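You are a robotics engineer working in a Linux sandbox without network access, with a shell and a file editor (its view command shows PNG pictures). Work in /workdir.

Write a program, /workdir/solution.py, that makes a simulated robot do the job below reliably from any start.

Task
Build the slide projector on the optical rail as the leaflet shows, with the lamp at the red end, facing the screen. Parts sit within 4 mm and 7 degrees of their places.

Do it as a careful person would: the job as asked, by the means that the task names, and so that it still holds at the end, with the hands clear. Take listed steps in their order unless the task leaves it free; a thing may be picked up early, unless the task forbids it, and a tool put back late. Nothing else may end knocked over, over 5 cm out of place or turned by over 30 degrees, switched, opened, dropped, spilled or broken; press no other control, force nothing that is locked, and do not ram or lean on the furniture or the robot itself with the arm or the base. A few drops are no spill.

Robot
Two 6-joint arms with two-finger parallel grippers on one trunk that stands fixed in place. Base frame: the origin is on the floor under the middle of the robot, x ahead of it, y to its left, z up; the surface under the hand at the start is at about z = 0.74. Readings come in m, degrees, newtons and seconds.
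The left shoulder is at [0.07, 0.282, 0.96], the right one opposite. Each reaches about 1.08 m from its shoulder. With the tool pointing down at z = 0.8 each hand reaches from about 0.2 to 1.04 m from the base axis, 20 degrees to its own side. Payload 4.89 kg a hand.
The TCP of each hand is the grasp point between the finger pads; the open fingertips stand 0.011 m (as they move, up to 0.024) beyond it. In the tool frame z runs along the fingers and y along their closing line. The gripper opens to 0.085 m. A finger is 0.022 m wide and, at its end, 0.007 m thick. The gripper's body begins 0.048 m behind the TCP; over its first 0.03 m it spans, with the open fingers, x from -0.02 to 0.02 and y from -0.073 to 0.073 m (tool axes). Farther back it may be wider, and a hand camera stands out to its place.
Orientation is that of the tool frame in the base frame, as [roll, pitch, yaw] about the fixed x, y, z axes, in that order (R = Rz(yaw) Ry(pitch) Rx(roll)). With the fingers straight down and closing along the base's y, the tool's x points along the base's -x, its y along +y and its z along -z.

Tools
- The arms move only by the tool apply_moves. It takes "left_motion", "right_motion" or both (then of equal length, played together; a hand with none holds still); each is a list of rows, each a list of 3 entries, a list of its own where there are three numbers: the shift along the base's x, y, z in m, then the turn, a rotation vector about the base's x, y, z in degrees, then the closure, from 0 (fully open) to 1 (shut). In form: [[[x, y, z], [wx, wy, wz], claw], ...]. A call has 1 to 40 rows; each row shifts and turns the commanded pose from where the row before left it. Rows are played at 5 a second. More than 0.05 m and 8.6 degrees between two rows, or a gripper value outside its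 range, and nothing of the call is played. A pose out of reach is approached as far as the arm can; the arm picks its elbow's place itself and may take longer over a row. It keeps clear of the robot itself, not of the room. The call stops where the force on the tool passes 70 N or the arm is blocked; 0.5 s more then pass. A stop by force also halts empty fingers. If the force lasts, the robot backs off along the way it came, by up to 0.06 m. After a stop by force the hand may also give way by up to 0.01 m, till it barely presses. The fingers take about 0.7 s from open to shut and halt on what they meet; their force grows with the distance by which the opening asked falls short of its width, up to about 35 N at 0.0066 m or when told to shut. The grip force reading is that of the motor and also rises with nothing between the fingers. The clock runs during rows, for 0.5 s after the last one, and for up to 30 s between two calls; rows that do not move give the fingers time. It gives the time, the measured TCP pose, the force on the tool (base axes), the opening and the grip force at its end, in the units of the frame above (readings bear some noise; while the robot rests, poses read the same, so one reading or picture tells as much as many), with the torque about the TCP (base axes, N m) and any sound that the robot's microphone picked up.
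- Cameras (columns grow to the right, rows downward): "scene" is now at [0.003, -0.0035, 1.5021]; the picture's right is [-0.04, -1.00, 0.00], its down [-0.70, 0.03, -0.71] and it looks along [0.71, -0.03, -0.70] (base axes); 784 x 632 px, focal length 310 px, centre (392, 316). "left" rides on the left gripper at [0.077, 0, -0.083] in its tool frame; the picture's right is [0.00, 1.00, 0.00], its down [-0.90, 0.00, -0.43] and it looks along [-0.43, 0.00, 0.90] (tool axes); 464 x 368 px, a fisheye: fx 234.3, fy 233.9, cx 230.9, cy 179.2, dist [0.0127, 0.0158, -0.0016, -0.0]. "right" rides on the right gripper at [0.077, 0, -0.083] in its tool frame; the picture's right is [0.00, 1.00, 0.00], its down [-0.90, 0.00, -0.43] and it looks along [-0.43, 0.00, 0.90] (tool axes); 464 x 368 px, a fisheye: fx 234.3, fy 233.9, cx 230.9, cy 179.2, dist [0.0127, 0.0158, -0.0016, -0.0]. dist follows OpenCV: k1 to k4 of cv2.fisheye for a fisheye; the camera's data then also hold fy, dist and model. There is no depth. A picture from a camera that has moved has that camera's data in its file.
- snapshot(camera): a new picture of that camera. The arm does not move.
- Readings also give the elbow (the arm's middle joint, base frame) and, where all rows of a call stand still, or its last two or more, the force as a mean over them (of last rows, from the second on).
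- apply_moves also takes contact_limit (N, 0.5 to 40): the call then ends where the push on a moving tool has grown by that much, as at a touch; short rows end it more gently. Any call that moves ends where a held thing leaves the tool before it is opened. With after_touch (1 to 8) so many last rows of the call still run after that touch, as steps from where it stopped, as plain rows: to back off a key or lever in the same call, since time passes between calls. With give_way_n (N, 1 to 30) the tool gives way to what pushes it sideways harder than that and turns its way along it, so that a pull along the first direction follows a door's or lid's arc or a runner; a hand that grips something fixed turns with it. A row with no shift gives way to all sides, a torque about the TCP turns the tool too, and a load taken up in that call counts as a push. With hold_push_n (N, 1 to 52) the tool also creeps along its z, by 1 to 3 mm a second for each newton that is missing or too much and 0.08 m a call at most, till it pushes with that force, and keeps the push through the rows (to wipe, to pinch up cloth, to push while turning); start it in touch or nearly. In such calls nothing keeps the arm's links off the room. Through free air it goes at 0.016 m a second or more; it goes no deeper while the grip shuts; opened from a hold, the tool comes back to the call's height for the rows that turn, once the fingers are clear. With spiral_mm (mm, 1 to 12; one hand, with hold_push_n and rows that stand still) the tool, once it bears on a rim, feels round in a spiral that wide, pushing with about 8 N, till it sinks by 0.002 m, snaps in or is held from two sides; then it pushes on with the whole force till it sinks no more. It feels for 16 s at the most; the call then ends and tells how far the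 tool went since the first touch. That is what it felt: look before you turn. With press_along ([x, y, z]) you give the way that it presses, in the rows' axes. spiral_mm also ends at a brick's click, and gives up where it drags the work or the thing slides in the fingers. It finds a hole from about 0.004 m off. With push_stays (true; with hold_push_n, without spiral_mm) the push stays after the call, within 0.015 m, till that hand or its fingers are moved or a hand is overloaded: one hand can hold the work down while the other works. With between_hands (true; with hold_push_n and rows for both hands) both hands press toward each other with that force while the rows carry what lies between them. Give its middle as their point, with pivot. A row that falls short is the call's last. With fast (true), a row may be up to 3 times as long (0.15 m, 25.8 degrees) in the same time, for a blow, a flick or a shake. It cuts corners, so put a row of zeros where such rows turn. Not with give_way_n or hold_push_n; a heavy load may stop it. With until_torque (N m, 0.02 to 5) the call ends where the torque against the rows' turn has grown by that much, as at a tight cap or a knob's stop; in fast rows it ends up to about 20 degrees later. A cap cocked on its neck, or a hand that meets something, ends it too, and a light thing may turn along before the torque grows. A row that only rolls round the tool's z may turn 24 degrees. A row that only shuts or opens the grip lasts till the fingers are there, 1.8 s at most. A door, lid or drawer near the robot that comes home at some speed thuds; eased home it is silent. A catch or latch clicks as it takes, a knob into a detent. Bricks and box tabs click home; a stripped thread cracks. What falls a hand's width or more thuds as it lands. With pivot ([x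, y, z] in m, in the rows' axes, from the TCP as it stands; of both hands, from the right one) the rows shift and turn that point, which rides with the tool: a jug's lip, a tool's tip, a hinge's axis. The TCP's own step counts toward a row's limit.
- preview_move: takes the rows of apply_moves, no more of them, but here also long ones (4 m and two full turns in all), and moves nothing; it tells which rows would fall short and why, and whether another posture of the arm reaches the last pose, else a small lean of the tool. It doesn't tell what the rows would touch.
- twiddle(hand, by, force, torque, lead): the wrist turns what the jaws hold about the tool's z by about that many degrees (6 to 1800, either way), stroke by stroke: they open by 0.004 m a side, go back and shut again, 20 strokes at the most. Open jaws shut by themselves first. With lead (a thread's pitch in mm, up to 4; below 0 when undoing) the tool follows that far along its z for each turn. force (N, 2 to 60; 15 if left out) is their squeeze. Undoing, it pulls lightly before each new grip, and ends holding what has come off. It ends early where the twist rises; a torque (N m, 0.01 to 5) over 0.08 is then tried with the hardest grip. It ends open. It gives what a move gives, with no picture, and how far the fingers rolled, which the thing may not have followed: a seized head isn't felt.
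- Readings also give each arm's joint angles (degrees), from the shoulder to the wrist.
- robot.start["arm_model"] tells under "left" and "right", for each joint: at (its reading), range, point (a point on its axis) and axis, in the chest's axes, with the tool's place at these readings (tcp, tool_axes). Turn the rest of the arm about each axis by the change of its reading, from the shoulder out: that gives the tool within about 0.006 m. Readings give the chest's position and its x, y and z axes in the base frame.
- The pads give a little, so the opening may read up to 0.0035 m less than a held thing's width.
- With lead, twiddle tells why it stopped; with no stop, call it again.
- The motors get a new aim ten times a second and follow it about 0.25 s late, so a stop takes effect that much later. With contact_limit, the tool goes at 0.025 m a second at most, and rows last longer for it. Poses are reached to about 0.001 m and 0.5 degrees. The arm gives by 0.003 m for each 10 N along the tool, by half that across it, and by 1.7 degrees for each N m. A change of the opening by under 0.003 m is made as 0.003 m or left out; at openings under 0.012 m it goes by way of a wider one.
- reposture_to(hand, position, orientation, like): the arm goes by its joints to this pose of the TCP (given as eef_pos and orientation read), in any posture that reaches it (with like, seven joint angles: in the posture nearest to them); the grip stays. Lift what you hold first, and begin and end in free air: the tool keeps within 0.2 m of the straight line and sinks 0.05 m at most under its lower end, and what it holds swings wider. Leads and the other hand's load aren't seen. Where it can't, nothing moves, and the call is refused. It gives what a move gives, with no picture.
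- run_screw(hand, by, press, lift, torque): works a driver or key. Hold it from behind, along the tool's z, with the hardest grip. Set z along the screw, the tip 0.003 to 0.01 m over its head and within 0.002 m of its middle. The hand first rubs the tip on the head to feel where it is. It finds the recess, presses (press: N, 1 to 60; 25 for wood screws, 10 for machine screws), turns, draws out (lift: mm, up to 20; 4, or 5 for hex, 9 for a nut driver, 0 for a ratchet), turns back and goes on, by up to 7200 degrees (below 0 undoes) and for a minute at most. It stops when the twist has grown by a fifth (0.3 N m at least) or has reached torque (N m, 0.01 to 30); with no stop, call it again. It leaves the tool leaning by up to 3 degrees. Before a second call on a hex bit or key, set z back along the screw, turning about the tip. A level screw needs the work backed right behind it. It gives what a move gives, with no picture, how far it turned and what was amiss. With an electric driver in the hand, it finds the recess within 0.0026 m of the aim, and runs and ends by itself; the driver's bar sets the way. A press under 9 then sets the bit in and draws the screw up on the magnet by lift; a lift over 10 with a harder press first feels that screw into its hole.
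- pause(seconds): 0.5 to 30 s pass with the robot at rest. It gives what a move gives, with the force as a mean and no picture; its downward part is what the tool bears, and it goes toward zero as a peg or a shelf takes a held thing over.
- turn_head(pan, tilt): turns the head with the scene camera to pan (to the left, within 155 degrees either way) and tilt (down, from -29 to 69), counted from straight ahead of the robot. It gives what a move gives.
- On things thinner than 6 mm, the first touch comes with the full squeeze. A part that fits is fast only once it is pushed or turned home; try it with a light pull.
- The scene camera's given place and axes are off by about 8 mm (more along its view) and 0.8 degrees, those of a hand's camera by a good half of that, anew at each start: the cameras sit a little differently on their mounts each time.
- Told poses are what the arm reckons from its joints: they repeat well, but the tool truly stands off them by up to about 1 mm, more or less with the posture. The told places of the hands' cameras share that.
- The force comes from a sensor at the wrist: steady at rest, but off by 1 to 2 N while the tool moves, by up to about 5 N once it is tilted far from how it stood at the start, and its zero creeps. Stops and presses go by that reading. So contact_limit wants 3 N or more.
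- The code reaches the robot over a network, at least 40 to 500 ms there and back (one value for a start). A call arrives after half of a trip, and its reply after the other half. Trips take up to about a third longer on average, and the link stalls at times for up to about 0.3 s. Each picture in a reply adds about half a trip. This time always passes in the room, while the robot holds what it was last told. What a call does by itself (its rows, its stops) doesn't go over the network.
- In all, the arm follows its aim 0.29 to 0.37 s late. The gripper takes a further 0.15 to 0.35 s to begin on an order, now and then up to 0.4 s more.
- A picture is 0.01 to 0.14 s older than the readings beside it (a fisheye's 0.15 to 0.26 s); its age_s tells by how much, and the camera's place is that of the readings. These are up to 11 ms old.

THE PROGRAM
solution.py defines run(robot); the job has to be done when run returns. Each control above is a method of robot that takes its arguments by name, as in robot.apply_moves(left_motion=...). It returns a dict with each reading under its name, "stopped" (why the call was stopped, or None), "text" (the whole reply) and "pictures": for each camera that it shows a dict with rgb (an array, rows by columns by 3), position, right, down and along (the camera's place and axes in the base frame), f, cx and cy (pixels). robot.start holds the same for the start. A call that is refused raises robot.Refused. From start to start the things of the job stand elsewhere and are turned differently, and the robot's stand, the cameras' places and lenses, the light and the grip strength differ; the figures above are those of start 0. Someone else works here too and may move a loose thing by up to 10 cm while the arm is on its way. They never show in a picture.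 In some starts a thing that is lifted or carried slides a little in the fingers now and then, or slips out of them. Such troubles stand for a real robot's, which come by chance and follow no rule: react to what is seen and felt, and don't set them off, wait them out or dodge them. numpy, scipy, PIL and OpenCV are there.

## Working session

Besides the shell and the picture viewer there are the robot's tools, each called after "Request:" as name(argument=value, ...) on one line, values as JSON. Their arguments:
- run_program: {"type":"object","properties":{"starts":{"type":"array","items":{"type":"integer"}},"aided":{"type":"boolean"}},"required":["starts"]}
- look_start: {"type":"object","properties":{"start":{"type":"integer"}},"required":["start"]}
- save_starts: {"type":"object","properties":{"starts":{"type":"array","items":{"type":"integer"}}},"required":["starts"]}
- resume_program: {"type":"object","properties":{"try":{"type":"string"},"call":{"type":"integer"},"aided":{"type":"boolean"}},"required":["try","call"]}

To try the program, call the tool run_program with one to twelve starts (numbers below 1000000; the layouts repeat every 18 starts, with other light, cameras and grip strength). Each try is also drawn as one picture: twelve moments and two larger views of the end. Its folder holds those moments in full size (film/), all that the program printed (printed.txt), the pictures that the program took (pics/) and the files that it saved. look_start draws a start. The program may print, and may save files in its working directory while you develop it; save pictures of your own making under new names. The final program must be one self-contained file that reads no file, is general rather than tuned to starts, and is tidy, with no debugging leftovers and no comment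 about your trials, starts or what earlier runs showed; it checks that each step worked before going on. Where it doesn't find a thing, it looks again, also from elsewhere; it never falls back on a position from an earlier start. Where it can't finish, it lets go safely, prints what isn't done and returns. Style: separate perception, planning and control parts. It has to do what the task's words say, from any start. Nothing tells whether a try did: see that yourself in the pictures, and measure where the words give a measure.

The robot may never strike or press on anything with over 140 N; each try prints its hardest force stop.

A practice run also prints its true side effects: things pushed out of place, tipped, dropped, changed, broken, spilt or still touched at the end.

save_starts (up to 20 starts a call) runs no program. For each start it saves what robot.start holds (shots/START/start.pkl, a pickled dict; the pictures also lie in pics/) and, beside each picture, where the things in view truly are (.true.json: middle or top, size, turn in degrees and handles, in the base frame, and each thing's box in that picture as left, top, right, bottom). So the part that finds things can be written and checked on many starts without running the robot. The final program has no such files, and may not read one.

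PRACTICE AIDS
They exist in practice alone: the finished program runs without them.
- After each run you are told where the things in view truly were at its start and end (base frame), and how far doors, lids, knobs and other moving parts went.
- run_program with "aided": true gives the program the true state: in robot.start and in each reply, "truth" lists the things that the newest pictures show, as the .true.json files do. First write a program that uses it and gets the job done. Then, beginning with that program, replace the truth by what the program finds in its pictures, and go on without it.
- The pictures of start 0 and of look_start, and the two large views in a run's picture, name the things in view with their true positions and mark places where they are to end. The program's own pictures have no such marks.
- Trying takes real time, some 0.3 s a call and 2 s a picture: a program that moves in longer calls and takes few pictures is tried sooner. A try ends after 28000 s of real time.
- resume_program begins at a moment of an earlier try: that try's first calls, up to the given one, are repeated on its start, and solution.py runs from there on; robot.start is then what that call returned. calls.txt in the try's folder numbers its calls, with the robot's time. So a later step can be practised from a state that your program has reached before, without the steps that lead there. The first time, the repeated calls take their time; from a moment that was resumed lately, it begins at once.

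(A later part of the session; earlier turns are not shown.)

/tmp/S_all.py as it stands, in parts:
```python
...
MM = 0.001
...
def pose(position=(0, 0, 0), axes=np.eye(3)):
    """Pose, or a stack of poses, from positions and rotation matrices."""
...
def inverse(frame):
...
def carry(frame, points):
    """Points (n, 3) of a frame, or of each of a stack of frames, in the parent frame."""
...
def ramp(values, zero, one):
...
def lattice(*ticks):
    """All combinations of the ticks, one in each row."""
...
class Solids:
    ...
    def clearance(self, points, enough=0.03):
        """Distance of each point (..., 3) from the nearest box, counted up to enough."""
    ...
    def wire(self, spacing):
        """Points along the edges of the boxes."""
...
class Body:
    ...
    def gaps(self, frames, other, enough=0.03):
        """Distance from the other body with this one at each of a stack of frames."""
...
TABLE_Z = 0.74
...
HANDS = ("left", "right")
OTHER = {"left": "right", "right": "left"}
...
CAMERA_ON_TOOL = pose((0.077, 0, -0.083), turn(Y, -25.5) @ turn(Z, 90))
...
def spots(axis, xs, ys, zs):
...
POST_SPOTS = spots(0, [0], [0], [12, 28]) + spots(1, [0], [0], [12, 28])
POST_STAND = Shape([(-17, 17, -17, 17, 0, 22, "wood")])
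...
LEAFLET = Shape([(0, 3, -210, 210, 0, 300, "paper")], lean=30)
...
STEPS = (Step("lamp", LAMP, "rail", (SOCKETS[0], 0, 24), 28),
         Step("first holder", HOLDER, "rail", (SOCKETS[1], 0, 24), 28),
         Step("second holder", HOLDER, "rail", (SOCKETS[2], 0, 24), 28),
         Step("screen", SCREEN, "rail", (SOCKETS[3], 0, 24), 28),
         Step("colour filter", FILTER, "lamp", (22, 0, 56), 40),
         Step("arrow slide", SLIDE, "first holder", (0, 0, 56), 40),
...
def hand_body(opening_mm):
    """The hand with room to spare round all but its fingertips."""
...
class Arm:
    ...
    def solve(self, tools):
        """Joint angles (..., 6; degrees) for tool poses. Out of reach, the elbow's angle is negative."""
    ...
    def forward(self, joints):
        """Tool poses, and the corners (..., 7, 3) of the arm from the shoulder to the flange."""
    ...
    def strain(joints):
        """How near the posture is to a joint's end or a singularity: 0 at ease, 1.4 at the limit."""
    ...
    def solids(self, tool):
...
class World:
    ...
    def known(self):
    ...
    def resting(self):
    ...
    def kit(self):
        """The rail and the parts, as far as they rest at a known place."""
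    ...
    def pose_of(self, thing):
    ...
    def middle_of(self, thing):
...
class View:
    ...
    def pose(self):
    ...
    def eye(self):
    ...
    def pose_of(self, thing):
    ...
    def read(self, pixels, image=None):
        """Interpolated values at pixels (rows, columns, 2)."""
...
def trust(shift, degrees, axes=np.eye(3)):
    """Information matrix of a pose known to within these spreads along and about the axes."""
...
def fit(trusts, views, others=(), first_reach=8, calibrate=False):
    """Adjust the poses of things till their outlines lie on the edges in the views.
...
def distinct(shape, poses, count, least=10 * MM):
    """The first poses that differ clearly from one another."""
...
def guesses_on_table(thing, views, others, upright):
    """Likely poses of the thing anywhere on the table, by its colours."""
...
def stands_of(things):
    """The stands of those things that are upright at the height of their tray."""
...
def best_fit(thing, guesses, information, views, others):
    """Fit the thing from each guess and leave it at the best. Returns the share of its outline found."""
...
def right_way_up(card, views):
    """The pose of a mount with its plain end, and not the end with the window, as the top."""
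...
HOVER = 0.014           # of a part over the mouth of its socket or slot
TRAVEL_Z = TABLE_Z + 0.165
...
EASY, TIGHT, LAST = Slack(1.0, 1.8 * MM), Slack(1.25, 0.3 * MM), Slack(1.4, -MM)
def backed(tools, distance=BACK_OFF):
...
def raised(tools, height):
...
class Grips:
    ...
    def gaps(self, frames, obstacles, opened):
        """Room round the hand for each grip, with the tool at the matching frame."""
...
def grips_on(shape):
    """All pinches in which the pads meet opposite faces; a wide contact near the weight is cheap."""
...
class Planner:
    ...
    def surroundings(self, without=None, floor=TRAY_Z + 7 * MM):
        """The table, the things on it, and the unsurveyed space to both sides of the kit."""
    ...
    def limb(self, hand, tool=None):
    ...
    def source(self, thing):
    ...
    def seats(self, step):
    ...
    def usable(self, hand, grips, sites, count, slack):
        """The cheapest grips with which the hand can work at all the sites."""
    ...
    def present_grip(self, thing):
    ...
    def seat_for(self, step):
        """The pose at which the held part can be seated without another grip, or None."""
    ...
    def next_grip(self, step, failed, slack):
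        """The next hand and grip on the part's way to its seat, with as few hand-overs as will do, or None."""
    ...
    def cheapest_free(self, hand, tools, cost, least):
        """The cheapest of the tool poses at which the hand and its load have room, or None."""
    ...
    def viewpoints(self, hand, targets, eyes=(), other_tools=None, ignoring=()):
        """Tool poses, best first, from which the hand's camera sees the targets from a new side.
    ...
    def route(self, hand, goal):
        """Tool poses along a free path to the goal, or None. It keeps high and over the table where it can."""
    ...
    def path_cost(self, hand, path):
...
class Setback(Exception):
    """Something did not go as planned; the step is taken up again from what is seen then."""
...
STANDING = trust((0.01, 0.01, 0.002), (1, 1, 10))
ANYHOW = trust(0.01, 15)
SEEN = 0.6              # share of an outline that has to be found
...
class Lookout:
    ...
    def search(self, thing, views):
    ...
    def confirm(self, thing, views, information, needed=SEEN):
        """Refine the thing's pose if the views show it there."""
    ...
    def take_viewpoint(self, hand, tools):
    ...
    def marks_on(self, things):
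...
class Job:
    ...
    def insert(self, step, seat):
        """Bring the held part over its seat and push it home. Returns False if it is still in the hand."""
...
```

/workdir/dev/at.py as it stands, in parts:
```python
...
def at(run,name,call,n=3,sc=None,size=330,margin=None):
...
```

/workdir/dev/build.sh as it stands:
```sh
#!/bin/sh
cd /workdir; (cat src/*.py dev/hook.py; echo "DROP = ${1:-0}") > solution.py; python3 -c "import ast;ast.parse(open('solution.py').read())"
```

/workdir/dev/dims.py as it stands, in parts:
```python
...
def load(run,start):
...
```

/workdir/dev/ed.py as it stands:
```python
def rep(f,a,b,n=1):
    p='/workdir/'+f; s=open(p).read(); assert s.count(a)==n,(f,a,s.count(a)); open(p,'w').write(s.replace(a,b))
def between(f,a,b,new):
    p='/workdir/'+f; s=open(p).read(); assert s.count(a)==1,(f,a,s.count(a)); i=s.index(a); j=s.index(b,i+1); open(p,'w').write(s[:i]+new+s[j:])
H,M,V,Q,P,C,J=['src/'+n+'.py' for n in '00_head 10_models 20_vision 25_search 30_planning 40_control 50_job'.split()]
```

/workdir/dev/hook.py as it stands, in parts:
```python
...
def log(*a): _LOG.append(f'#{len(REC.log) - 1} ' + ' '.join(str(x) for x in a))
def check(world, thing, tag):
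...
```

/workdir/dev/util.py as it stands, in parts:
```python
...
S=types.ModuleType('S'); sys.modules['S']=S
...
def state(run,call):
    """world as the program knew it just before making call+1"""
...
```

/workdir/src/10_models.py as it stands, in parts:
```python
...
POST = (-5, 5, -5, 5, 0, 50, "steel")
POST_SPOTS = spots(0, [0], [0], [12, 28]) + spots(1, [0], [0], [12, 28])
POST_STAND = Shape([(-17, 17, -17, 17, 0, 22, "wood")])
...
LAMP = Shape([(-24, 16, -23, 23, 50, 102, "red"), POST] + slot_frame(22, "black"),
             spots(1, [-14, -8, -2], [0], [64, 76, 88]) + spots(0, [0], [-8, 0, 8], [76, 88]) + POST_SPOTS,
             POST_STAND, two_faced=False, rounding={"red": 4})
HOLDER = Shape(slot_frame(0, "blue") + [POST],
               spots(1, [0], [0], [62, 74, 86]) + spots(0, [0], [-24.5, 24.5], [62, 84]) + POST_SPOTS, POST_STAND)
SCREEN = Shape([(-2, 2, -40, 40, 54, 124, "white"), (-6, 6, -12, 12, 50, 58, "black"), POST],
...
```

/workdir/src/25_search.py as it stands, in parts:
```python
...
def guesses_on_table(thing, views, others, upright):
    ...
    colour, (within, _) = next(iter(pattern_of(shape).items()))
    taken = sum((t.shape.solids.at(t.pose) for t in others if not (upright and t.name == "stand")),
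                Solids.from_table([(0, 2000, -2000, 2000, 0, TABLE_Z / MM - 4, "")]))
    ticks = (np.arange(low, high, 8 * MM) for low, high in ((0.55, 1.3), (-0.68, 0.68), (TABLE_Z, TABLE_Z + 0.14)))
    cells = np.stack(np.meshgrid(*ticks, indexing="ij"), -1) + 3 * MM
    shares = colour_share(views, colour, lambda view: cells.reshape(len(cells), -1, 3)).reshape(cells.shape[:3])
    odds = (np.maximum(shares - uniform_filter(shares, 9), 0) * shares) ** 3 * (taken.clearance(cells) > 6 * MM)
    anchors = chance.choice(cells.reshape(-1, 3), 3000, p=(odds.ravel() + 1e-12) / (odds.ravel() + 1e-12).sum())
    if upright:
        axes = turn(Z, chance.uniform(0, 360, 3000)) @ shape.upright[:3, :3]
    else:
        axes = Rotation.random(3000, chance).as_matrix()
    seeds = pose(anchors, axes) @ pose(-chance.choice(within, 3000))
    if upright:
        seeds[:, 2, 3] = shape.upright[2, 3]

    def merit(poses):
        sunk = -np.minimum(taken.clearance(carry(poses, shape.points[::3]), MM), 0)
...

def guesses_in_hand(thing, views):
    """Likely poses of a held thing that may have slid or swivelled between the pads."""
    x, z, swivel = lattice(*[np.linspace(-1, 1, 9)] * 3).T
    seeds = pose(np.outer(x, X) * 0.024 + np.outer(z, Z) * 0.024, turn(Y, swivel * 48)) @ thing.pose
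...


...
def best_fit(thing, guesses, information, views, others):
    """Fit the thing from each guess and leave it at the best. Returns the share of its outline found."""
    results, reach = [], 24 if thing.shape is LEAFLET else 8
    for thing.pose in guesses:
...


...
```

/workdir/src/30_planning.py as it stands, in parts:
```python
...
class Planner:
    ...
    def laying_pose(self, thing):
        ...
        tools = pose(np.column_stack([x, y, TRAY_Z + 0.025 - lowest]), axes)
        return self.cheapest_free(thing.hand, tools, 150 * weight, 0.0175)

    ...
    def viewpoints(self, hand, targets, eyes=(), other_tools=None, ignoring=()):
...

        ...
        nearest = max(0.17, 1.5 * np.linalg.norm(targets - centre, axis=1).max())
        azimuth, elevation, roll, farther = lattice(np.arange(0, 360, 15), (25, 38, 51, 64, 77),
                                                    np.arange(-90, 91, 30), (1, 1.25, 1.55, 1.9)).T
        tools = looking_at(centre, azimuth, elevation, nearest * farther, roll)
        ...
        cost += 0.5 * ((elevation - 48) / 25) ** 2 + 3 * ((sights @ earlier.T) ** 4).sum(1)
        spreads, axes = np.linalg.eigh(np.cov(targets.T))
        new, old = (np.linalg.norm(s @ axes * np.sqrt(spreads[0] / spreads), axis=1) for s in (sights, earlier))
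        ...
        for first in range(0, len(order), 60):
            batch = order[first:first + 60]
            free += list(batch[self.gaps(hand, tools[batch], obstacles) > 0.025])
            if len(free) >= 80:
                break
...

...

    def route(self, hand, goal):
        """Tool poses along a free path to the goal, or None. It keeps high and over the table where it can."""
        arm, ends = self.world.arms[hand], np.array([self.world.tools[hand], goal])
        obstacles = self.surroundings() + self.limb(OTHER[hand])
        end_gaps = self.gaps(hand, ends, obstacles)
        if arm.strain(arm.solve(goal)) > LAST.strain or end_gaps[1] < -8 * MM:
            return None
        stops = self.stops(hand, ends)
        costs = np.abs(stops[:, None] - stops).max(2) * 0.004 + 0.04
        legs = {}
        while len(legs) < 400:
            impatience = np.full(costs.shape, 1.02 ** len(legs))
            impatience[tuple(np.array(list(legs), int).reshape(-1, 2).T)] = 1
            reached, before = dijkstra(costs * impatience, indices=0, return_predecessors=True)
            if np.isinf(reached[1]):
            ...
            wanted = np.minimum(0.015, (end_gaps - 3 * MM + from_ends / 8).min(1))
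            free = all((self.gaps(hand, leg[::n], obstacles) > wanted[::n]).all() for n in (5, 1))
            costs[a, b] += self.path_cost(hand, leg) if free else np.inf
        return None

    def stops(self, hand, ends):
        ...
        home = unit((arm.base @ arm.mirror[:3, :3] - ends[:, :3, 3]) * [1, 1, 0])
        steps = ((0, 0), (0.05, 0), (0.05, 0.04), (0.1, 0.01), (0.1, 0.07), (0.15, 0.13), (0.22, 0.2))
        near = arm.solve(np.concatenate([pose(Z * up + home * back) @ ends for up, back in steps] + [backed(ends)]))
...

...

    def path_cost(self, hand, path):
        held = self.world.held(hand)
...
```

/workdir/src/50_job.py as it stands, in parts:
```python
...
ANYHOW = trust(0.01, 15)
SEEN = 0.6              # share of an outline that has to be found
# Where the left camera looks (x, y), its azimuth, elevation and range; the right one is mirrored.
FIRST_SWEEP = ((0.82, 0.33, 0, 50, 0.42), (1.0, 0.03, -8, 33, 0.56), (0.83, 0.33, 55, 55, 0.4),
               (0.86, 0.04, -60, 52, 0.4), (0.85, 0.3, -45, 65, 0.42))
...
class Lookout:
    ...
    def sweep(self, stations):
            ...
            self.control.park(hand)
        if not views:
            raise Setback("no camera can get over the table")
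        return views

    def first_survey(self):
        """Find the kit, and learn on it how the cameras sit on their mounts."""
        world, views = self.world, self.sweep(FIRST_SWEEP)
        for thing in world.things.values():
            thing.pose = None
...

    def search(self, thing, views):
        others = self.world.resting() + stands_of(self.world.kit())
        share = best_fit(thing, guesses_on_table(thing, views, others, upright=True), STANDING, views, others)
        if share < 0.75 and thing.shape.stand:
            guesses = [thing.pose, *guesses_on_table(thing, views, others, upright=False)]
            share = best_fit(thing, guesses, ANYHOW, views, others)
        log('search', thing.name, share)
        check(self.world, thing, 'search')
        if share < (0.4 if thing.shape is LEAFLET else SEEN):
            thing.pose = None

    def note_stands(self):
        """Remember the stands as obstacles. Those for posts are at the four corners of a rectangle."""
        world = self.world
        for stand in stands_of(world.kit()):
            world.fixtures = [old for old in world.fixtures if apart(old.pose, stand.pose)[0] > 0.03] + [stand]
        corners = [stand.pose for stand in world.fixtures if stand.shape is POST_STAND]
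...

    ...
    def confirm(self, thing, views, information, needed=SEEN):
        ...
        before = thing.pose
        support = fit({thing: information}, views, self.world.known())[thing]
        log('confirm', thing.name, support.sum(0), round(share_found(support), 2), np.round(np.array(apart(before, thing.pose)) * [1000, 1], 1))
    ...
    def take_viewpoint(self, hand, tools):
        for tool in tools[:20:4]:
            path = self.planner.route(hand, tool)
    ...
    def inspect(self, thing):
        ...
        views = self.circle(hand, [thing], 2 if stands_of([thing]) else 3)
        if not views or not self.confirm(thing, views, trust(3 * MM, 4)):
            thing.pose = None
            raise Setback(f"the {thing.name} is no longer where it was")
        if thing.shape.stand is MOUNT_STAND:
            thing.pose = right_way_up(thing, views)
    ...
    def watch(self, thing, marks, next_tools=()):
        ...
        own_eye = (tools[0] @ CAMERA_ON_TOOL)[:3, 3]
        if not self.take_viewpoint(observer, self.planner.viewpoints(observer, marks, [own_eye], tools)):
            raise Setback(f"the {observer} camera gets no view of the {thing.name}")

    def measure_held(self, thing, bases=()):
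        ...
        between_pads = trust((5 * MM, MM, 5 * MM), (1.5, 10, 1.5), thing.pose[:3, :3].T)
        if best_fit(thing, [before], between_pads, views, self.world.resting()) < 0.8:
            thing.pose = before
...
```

View /workdir/v/a.png

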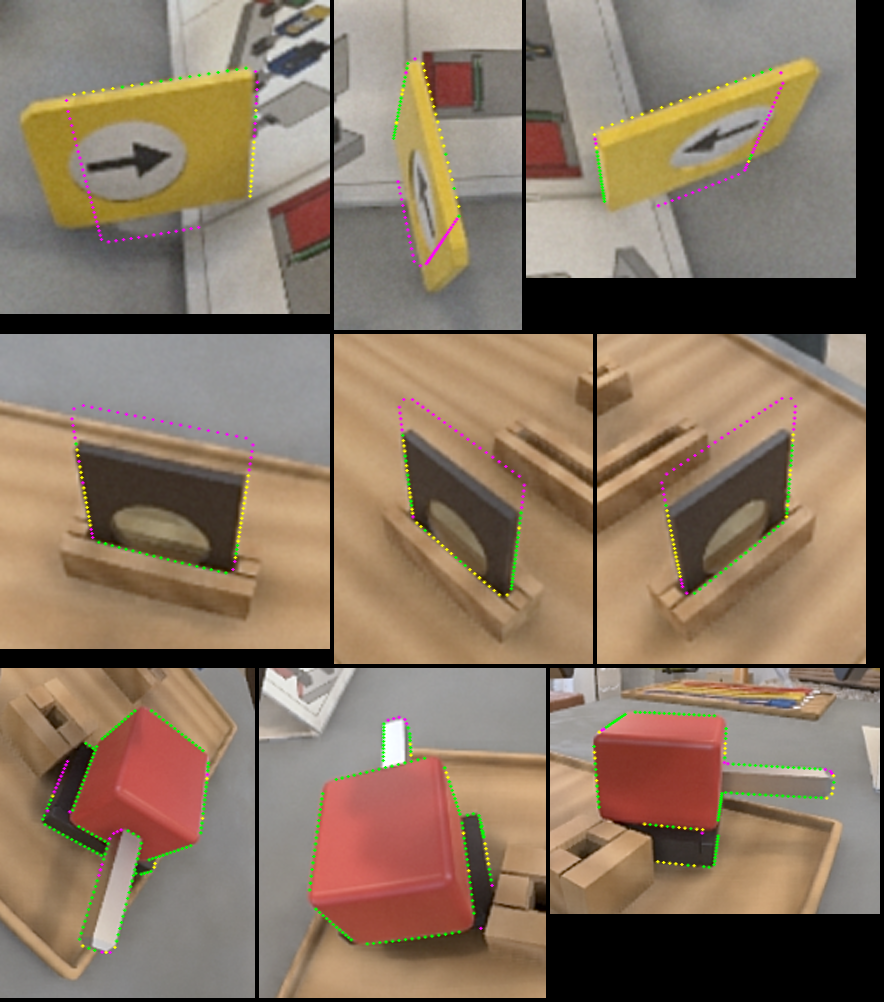

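```bash
cd /workdir && cat > dev/why.py <<'EOF'
from util import *
def why(run,call,name):
    j=state(run,call); w=j.world; P=j.planner; step=[s for s in STEPS if s.part==name][0]; th=w.things[name]; G=grips_on(th.shape)
    print(run,call,name,w.middle_of(th),'axes',w.pose_of(th)[:3,:3].T.round(2).tolist())
    for sl in (EASY,TIGHT):
        starts={h:P.usable(h,G,[P.source(th)],200,sl) for h in HANDS} if not th.hand else {th.hand:P.present_grip(th)}
        ends={h:sum((P.usable(h,G,[s],120,sl) for s in P.seats(step)),G[:0]) for h in HANDS}
        for n,D in (('start',starts),('end',ends)):
            for h in D: print('  ',n,h,len(D[h]),list(Counter((round(g.width*1000),*np.round(g.tool[:3,2],1).tolist()) for g in D[h]).keys())[:7])
        t=time.time(); r=P.next_grip(step,[],sl); print('  ->',r and (r[0],r[1].width,r[1].tool[:3,2],r[1].cost),round(time.time()-t,1))
        if r: break
if __name__=='__main__':
    for a in sys.argv[1:]: a=a.split(','); why(a[0],int(a[2]),a[1])
EOF
python3 dev/why.py "012_start26,lamp,47" "012_start30,arrow slide,285"; cat > /tmp/t.py <<'EOF'
import sys,re; sys.path.insert(0,'/workdir/dev')
from util import *
for run,c,n in (('012_start30',225,'arrow slide'),('012_start35',138,'lamp')):
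    j=state(run,c); w=j.world; P=j.planner; th=w.things[n]; T=w.tools[th.hand]; o=OTHER[th.hand]
    vp=P.viewpoints(o,j.lookout.marks_on([th]),[(T@CAMERA_ON_TOOL)[:3,3]],[T,raised(T,-.05),backed(raised(T,-.05))])
    print(len(vp),w.arms[th.hand].solve(T).round(0),T[:3,3],T[:3,2])
    for t in vp[::6]: t0=time.time(); print(w.arms[o].solve(t).round(0),t[:3,3],P.route(o,t) is not None,round(time.time()-t0,1))
EOF
python3 /tmp/t.py;  python3 dev/at.py "012_start23,screen,136,3,135"
```

```text
012_start26 47 lamp [0.9983 0.186  0.7742] axes [[-0.01, 0.02, -1.0], [-0.93, -0.37, 0.01], [-0.37, 0.93, 0.02]]
   start left 0 []
   start right 0 []
   end left 120 [(46, 0.0, 0.0, -1.0), (46, 0.2, 0.0, -1.0), (40, 0.0, -0.0, -1.0), (40, 0.0, -0.2, -1.0), (46, -0.2, 0.0, -1.0), (40, 0.0, 0.2, -1.0), (46, 0.3, 0.0, -0.9)]
   end right 120 [(40, 0.0, -0.0, -1.0), (40, 0.0, 0.2, -1.0), (46, 0.0, 0.0, -1.0), (46, -0.2, 0.0, -1.0), (46, 0.2, 0.0, -1.0), (40, 0.0, 0.3, -0.9), (46, 0.3, 0.0, -0.9)]
  -> None 0.0
   start left 0 []
   start right 0 []
   end left 120 [(46, 0.0, 0.0, -1.0), (46, 0.2, 0.0, -1.0), (40, 0.0, -0.0, -1.0), (40, 0.0, -0.2, -1.0), (46, -0.2, 0.0, -1.0), (40, 0.0, 0.2, -1.0), (46, 0.3, 0.0, -0.9)]
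   end right 120 [(40, 0.0, -0.0, -1.0), (40, 0.0, 0.2, -1.0), (46, 0.0, 0.0, -1.0), (46, -0.2, 0.0, -1.0), (46, 0.2, 0.0, -1.0), (40, 0.0, 0.3, -0.9), (46, 0.3, 0.0, -0.9)]
  -> None 0.1
012_start30 285 arrow slide [1.0386 0.1966 0.7417] axes [[-0.0, -0.0, -1.0], [-0.99, -0.12, 0.0], [-0.12, 0.99, -0.0]]
   start left 0 []
   start right 0 []
   end left 216 [(50, 0.5, 0.0, -0.9), (50, -0.5, 0.0, -0.9), (50, -0.6, 0.0, -0.8), (50, 0.6, 0.0, -0.8), (50, 0.3, 0.0, -0.9), (50, -0.3, 0.0, -0.9), (4, 0.0, 0.8, -0.6)]
   end right 220 [(4, 0.0, 0.6, -0.8), (4, 0.0, -0.6, -0.8), (4, 0.0, 0.8, -0.6), (4, 0.0, -0.8, -0.6), (4, 0.0, -0.9, -0.5), (4, 0.0, 0.9, -0.5), (4, 0.0, 0.5, -0.9)]
  -> None 0.1
   start left 0 []
   start right 0 []
   end left 290 [(50, 0.5, 0.0, -0.9), (50, -0.5, 0.0, -0.9), (50, -0.6, 0.0, -0.8), (50, 0.6, 0.0, -0.8), (50, -0.3, 0.0, -0.9), (50, 0.3, 0.0, -0.9), (4, 0.0, 0.8, -0.6)]
   end right 256 [(4, 0.0, 0.6, -0.8), (4, 0.0, -0.6, -0.8), (4, 0.0, 0.8, -0.6), (4, 0.0, -0.8, -0.6), (4, 0.0, -0.9, -0.5), (4, 0.0, 0.9, -0.5), (4, 0.0, 0.5, -0.9)]
  -> None 0.2
1 [ 25.  70.  25. 111. 138.  69.] [0.9193 0.0623 0.9387] [ 0.4832  0.5959 -0.6414]
[  -2.   61.   31.   93.   33. -158.] [ 0.9396 -0.1184  1.0239] True 0.0
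0 [ 19.  51.  60. 116. 130. -96.] [0.8323 0.1763 0.9006] [ 0.2585  0.5841 -0.7694]
```

View /workdir/v/a.png

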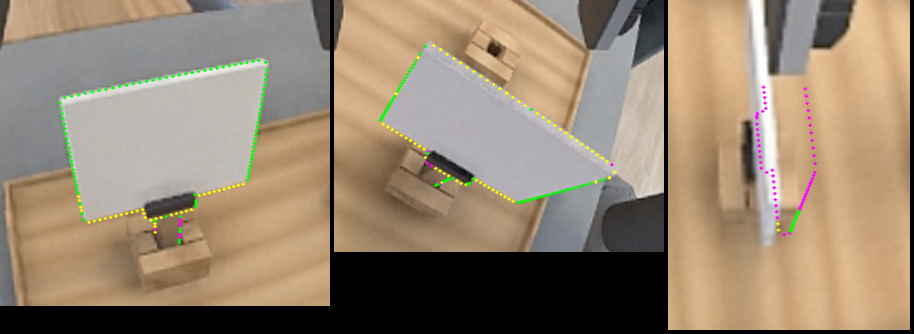

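```bash
cd /workdir && cat > /tmp/t.py <<'EOF'
import sys,re; sys.path.insert(0,'/workdir/dev')
from util import *
L=pickle.load(open('/workdir/runs/012_start23/rec.pkl','rb'))
for k in list(range(130,138))+[162,164]:
    n,kw,r=L[k]
    print(k,n,len(kw.get('left_motion',[])),r.get('left_eef_pos'),r.get('left_force'),[(t['name'][-6:],t['centre'],t['yaw'],t['tilt']) for t in r.get('truth',[]) if 'screen' in t['name'] or 'post tray' in t['name']] if n=='snapshot' else '')
w=state('012_start23',134).world; P=Planner(w); T=w.tools['left'].copy(); out=[]
for s,rv,c in L[135][1]['left_motion']:
    T=pose(T[:3,3]+s,Rotation.from_rotvec(rv,degrees=True).as_matrix()@T[:3,:3]); out.append(T)
print(P.gaps('left',np.array(out),P.surroundings()))
EOF
python3 /tmp/t.py
```

```text
130 apply_moves 20 [0.7049, 0.3292, 0.9199] [0.6, -0.1, 0.5] 
131 snapshot 0 None None [('screen', [0.716, 0.36, 0.807], -88.0, 0), ('t tray', [0.787, 0.312, 0.753], -88.0, 0)]
132 apply_moves 21 [0.7539, 0.3457, 0.8758] [0.4, 0.5, -0.4] 
133 snapshot 0 None None [('screen', [0.716, 0.36, 0.807], -88.0, 0), ('t tray', [0.787, 0.312, 0.753], -88.0, 0)]
134 apply_moves 3 [0.7539, 0.3457, 0.8757] [0.2, 0.4, -0.2] 
135 apply_moves 22 [0.6752, 0.3896, 0.9705] [0.2, -0.4, 0.1] 
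136 snapshot 0 None None [('screen', [0.711, 0.368, 0.807], -89.0, 5), ('t tray', [0.786, 0.316, 0.753], -89.0, 0)]
137 apply_moves 18 [0.4198, 0.4499, 1.1297] [0.4, -0.3, -0.3] 
162 snapshot 0 None None [('screen', [0.711, 0.368, 0.807], -89.0, 5), ('t tray', [0.786, 0.316, 0.753], -89.0, 0)]
164 snapshot 0 None None [('screen', [0.711, 0.368, 0.807], -89.0, 5), ('t tray', [0.786, 0.316, 0.753], -89.0, 0)]
[-0.0014 -0.0008  0.0083  0.0174  0.03    0.03    0.03    0.03    0.03    0.03    0.03    0.03    0.03    0.03    0.03    0.03    0.03    0.03    0.03
  0.03    0.03    0.03  ]
```

```bash
cd /workdir && cat > /tmp/e.py <<'EOF'
import sys; sys.path.insert(0,'/workdir/dev')
from ed import *
rep(P,'(25, 38, 51, 64, 77),\n                                                    np.arange(-90, 91, 30), (1, 1.25, 1.55, 1.9)).T',
      '(15, 25, 38, 51, 64, 77),\n                                                    np.arange(-90, 91, 30), np.geomspace(1, 3, 6)).T')
rep(P,'''            batch = order[first:first + 60]
            free +=''','''            batch = order[first:first + 60]
            batch = batch[hand_body(0).gaps(tools[batch], obstacles) > 0.025]
            free +=''')
between(P,'    def route(','            impatience = np.full','''    def route(self, hand, goal):
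        """Tool poses along a free path to the goal, or None."""
        arm, ends = self.world.arms[hand], np.array([self.world.tools[hand], goal])
        obstacles = self.surroundings() + self.limb(OTHER[hand])
        end_gaps = self.gaps(hand, ends, obstacles)
        if arm.strain(arm.solve(goal)) > LAST.strain or end_gaps[1] < -8 * MM:
            return None
        stops = self.stops(hand, ends)
        samples = arm.forward(np.linspace(stops[:, None], stops, 9))[0]
        strides = np.linalg.norm(np.diff(samples[::2, ..., :2, 3], axis=0), axis=-1)
        costs = 0.04 + np.abs(stops[:, None] - stops).max(2) * 0.005 + (strides * self.risk(hand, samples[1::2])).sum(0)
        legs = {}
        while len(legs) < 400:
''')
rep(P,'''            free = all((self.gaps(hand, leg[::n], obstacles) > wanted[::n]).all() for n in (5, 1))
            costs[a, b] += self.path_cost(hand, leg) if free else np.inf
''','''            if any((self.gaps(hand, leg[::n], obstacles) < wanted[::n]).any() for n in (5, 1)):
                costs[a, b] = np.inf
''')
rep(P,'steps = ((0, 0), (0.05, 0), (0.05, 0.04), (0.1, 0.01), (0.1, 0.07), (0.15, 0.13), (0.22, 0.2))',
      'steps = ((0, 0), (0.035, 0), (0.05, 0.04), (0.08, 0.01), (0.12, 0.01), (0.11, 0.07), (0.15, 0.13), (0.22, 0.2))')
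s=open('/workdir/'+P).read(); s=s[:s.index('    def path_cost')]+'''    def risk(self, hand, tools):
        """Cost of a metre's travel at the tool poses.

        Things may be moved, so the hand should pass above them; a load may fall, so it should
        be no higher than that, and over the table.
        """
        held = self.world.held(hand)
        corners = [carry(t.pose, lattice(*zip(t.shape.low, t.shape.high))) for t in held]
        lowest = carry(tools, np.vstack([0.02 * Z, CAMERA_ON_TOOL[:3, 3] * 1.2, *corners]))[..., 2].min(-1)
        if not held:
            return 0.2 + 4 * ramp(lowest - TRAVEL_Z, 0, -0.08)
        safe = np.full(lowest.shape, TABLE_Z + 0.07)
        for thing in self.world.kit():
            near = np.linalg.norm(tools[..., :2, 3] - self.world.middle_of(thing)[:2], axis=-1) < 0.15
            safe[near] = np.maximum(safe[near], carry(thing.pose, thing.shape.points)[:, 2].max() + HOVER)
        beyond = ramp(tools[..., 0, 3] - self.world.bench[0][0], 0.02, -0.1)
        return 0.2 + 4 * ramp(lowest - safe, 0, -0.08) + 40 * np.maximum(lowest - safe, 0) + 20 * beyond ** 2
'''
open('/workdir/'+P,'w').write(s)
rep(P,'''        return self.cheapest_free(thing.hand, tools, 150 * weight, 0.0175)''','''        spots = carry(tools @ thing.pose, thing.shape.middle[None])[:, 0]
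        room = self.surroundings(floor=0).solids.clearance(spots, 0.1)
        return self.cheapest_free(thing.hand, tools, 150 * weight - 40 * room + 15 * abs(spots[:, 0] - low[0]), 0.0175)''')
rep(M,'''             spots(1, [-14, -8, -2], [0], [64, 76, 88]) + spots(0, [0], [-8, 0, 8], [76, 88]) + POST_SPOTS,''',
'''             spots(0, [0], [-14, -7, 0, 7, 14], [76, 90]) + spots(1, [-15, -4, 7], [0], [61, 76, 91])
             + spots(2, [-15, -4], [-14, 0, 14], [0]) + spots(1, [22], [0], [62, 84]) + POST_SPOTS,''')
rep(M,'''               spots(1, [0], [0], [62, 74, 86]) + spots(0, [0], [-24.5, 24.5], [62, 84]) + POST_SPOTS, POST_STAND)''',
'''               spots(0, [0], [-24.5, 24.5], [62, 84]) + spots(1, [0], [0], [62, 74, 86])
               + spots(2, [0], [-24.5, 24.5], [0]) + POST_SPOTS, POST_STAND)''')
rep(M,'POST_SPOTS = spots(0, [0], [0], [12, 28]) + spots(1, [0], [0], [12, 28])','POST_SPOTS = spots(0, [0], [0], [10, 23, 36]) + spots(1, [0], [0], [10, 23, 36])')
between(Q,'''    if upright:
        return distinct(shape, poses, 6)''','def guesses_in_hand','''    return distinct(shape, poses, 6) if upright else distinct(shape, poses, 8, 25 * MM)


def tumbled(thing):
    """The thing's pose, and those in which it is tipped about the middle of its main colour."""
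    boxes = thing.shape.solids
    cloud = boxes[boxes.colours == boxes.colours[0]].wire(1)
    centre = pose((cloud.min(0) + cloud.max(0)) / 2)
    turns = centre @ pose(axes=Rotation.create_group("O").as_matrix()) @ inverse(centre)
    return distinct(thing.shape, thing.pose @ np.array([np.eye(4), *turns]), 24)


''')
rep(Q,'24 if thing.shape is LEAFLET else 8','24 if thing.shape is LEAFLET else 10')
between(J,'    def search(','    def note_stands','''    def search(self, thing, views):
        """Find the thing in the views: on its stand if it is there, or else lying anyhow."""
        others = [t for t in self.world.resting() if t is not thing]
        others += stands_of(others)
        last_seen = [] if thing.pose is None else [thing.pose]
        share = best_fit(thing, guesses_on_table(thing, views, others, upright=True), STANDING, views, others)
        if share < SURE and thing.shape.stand:
            guesses = [thing.pose, *last_seen, *guesses_on_table(thing, views, others, upright=False)]
            best_fit(thing, guesses, ANYHOW, views, others)
            share = best_fit(thing, tumbled(thing), ANYHOW, views, others)
        log('search', thing.name, share)
        check(self.world, thing, 'search')
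        if share < (0.4 if thing.shape is LEAFLET else SEEN):
            thing.pose = None

''')
rep(J,'''SEEN = 0.6              # share of an outline that has to be found
''','''SEEN = 0.6              # share of an outline that has to be found
SURE = 0.8              # share above which no other pose needs to be tried
''')
rep(J,"support = fit({thing: information}, views, self.world.known())[thing]","support = fit({thing: information}, views, self.world.known() + stands_of([thing]))[thing]")
rep(J,'''        if not views or not self.confirm(thing, views, trust(3 * MM, 4)):
            thing.pose = None
            raise Setback(f"the {thing.name} is no longer where it was")
''','''        if not views:
            raise Setback(f"no camera gets near the {thing.name}")
        if not self.confirm(thing, views, trust(3 * MM, 4), SURE):
            expected = self.world.middle_of(thing)
            self.search(thing, views)
            if thing.pose is None or np.linalg.norm(self.world.middle_of(thing) - expected) > 0.02:
                raise Setback(f"the {thing.name} is not where it seemed to be")
''')
rep(J,'self.world.resting()) < 0.8:','self.world.resting()) < SURE:')
rep(J,'''        if not self.take_viewpoint(observer, self.planner.viewpoints(observer, marks, [own_eye], tools)):
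            raise Setback(f"the {observer} camera gets no view of the {thing.name}")
''','''        self.take_viewpoint(observer, self.planner.viewpoints(observer, marks, [own_eye], tools))
''')
rep(J,'for tool in tools[:20:4]:','for tool in [*tools[:12:4], *tools[12::16]]:')
EOF
python3 /tmp/e.py; python3 dev/why.py "012_start26,lamp,47"; cat > /tmp/t.py <<'EOF'
import sys,re; sys.path.insert(0,'/workdir/dev')
from at import *
S.log=print
for run,c,n in (('012_start30',225,'arrow slide'),('012_start35',138,'lamp')):
    j=state(run,c); w=j.world; P=j.planner; th=w.things[n]; T=w.tools[th.hand]; o=OTHER[th.hand]
    t0=time.time();vp=P.viewpoints(o,j.lookout.marks_on([th]),[(T@CAMERA_ON_TOOL)[:3,3]],[T,raised(T,-.05),backed(raised(T,-.05))])
    print(len(vp),time.time()-t0,[(round(np.linalg.norm((t@CAMERA_ON_TOOL)[:3,3]-w.middle_of(th)),2),P.route(o,t) is not None) for t in vp[:12:4]])
w,V=at('012_start24','arrow slide',230,3,229); j=state('012_start24',229); th=j.world.things['arrow slide']; t0=time.time(); j.lookout.search(th,V); print(time.time()-t0,j.world.middle_of(th),th.pose[2,2])
th.pose=right_way_up(th,V); r=j.planner.next_grip(STEPS[5],[],EASY); print(r)
w,V=at('012_start24','arrow slide',224,10,223); j=state('012_start24',223); th=j.world.things['arrow slide']; t0=time.time(); j.lookout.search(th,V); print(time.time()-t0,j.world.middle_of(th),th.pose[2,2])
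j=state('012_start24',199); w=j.world; th=w.things['arrow slide']; t0=time.time(); r=j.planner.route('right',raised(j.planner.seat_for(STEPS[5])@inverse(th.pose),.054)); print(time.time()-t0); print(r[::6,:3,3].T)
EOF
python3 /tmp/t.py
```

```text
012_start26 47 lamp [0.9983 0.186  0.7742] axes [[-0.01, 0.02, -1.0], [-0.93, -0.37, 0.01], [-0.37, 0.93, 0.02]]
   start left 84 [(52, 0.9, -0.5, 0.0), (52, 0.9, -0.3, 0.0), (52, 0.8, -0.6, 0.0), (52, 1.0, -0.2, 0.0)]
   start right 0 []
   end left 120 [(46, 0.0, 0.0, -1.0), (46, 0.2, 0.0, -1.0), (40, 0.0, -0.0, -1.0), (40, 0.0, -0.2, -1.0), (40, 0.0, 0.2, -1.0), (46, -0.2, 0.0, -1.0), (60, 0.2, 0.0, -1.0)]
   end right 120 [(40, 0.0, -0.0, -1.0), (40, 0.0, 0.2, -1.0), (46, 0.0, 0.0, -1.0), (46, -0.2, 0.0, -1.0), (46, 0.2, 0.0, -1.0), (40, 0.0, 0.3, -0.9), (60, 0.2, 0.0, -1.0)]
  -> ('left', np.float64(0.052), array([ 0.866, -0.5  ,  0.   ]), np.float64(2.7155863747842863)) 0.7
87 0.11232113838195801 [(np.float64(0.33), True), (np.float64(0.41), True), (np.float64(0.51), True)]
102 0.13906311988830566 [(np.float64(0.42), True), (np.float64(0.41), True), (np.float64(0.52), True)]
search arrow slide 0.9306569343065694
0.9632110595703125 [ 1.0204 -0.1512  0.7748] -0.4755877537292855
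('right', Grips(tool=array([[ 0.    , -1.    ,  0.    ,  0.    ],
       [ 0.    ,  0.    ,  1.    , -0.0444],
       [-1.    , -0.    ,  0.    ,  0.031 ],
       [ 0.    ,  0.    ,  0.    ,  1.    ]]), width=np.float64(0.004), cost=np.float64(0.6472532392320466)))
search arrow slide 0.9092465753424658
2.4635000228881836 [ 1.0212 -0.1514  0.7755] -0.47183722776877
0.032444000244140625
[[ 0.7442  0.7697  0.7891  0.8018  0.8075  0.8058  0.7964  0.7795  0.7549]
 [-0.5243 -0.4681 -0.4079 -0.3446 -0.279  -0.212  -0.1445 -0.0776 -0.012 ]
 [ 0.8561  0.8699  0.8843  0.8992  0.9144  0.93    0.9457  0.9616  0.9776]]
```

```bash
cd /workdir && cat > /tmp/e.py <<'EOF'
import sys; sys.path.insert(0,'/workdir/dev')
from ed import *
rep(P,'''        spreads, axes = np.linalg.eigh''','''        (low, high), wrists = self.world.bench, backed(tools, 0.25)[:, :3, 3]
        cost[(wrists[:, 0] < 0.35) | (wrists[:, 1] < low[1] - 0.12) | (wrists[:, 1] > high[1] + 0.12)] = np.inf
        spreads, axes = np.linalg.eigh''')
EOF
python3 /tmp/e.py; (python3 dev/plan_test.py "range(9)" > /tmp/a.txt 2>&1 & python3 dev/plan_test.py "range(9,18)" > /tmp/b.txt 2>&1; wait; cat /tmp/a.txt /tmp/b.txt | grep "NO\|slow\|rror\|^\[" | cut -c1-220); sh dev/build.sh 0.012
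```

```text
[4946, 3350, 3350, 2904, 3200, 3200, 3200] 3.9223365783691406
[4946, 3350, 3350, 2904, 3200, 3200, 3200] 3.950289726257324
 NOROUTE view right [[-27.0, -22.0, 109.0, 88.0, 90.0, -27.0], [48.0, 60.0, 65.0, 175.0, 141.0, 131.0]] strain [-0.      0.4522] env [0.03 0.03] other [0.03 0.03]
 NOROUTE rest left [[40.0, 58.0, 78.0, 204.0, 140.0, 112.0], [-27.0, -22.0, 109.0, 88.0, 90.0, -27.0]] strain [ 0.3826 -0.    ] env [0.0259 0.03  ] other [0.0284 0.03  ]
 NOROUTE view right [[-27.0, -22.0, 109.0, 88.0, 90.0, -27.0], [46.0, 49.0, 92.0, 191.0, 142.0, 99.0]] strain [-0.      0.4936] env [0.03 0.03] other [0.03 0.03]
 NOROUTE rest right [[46.0, 49.0, 92.0, 191.0, 142.0, 99.0], [-27.0, -22.0, 109.0, 88.0, 90.0, -27.0]] strain [ 0.4936 -0.    ] env [0.03 0.03] other [0.03 0.03]
```

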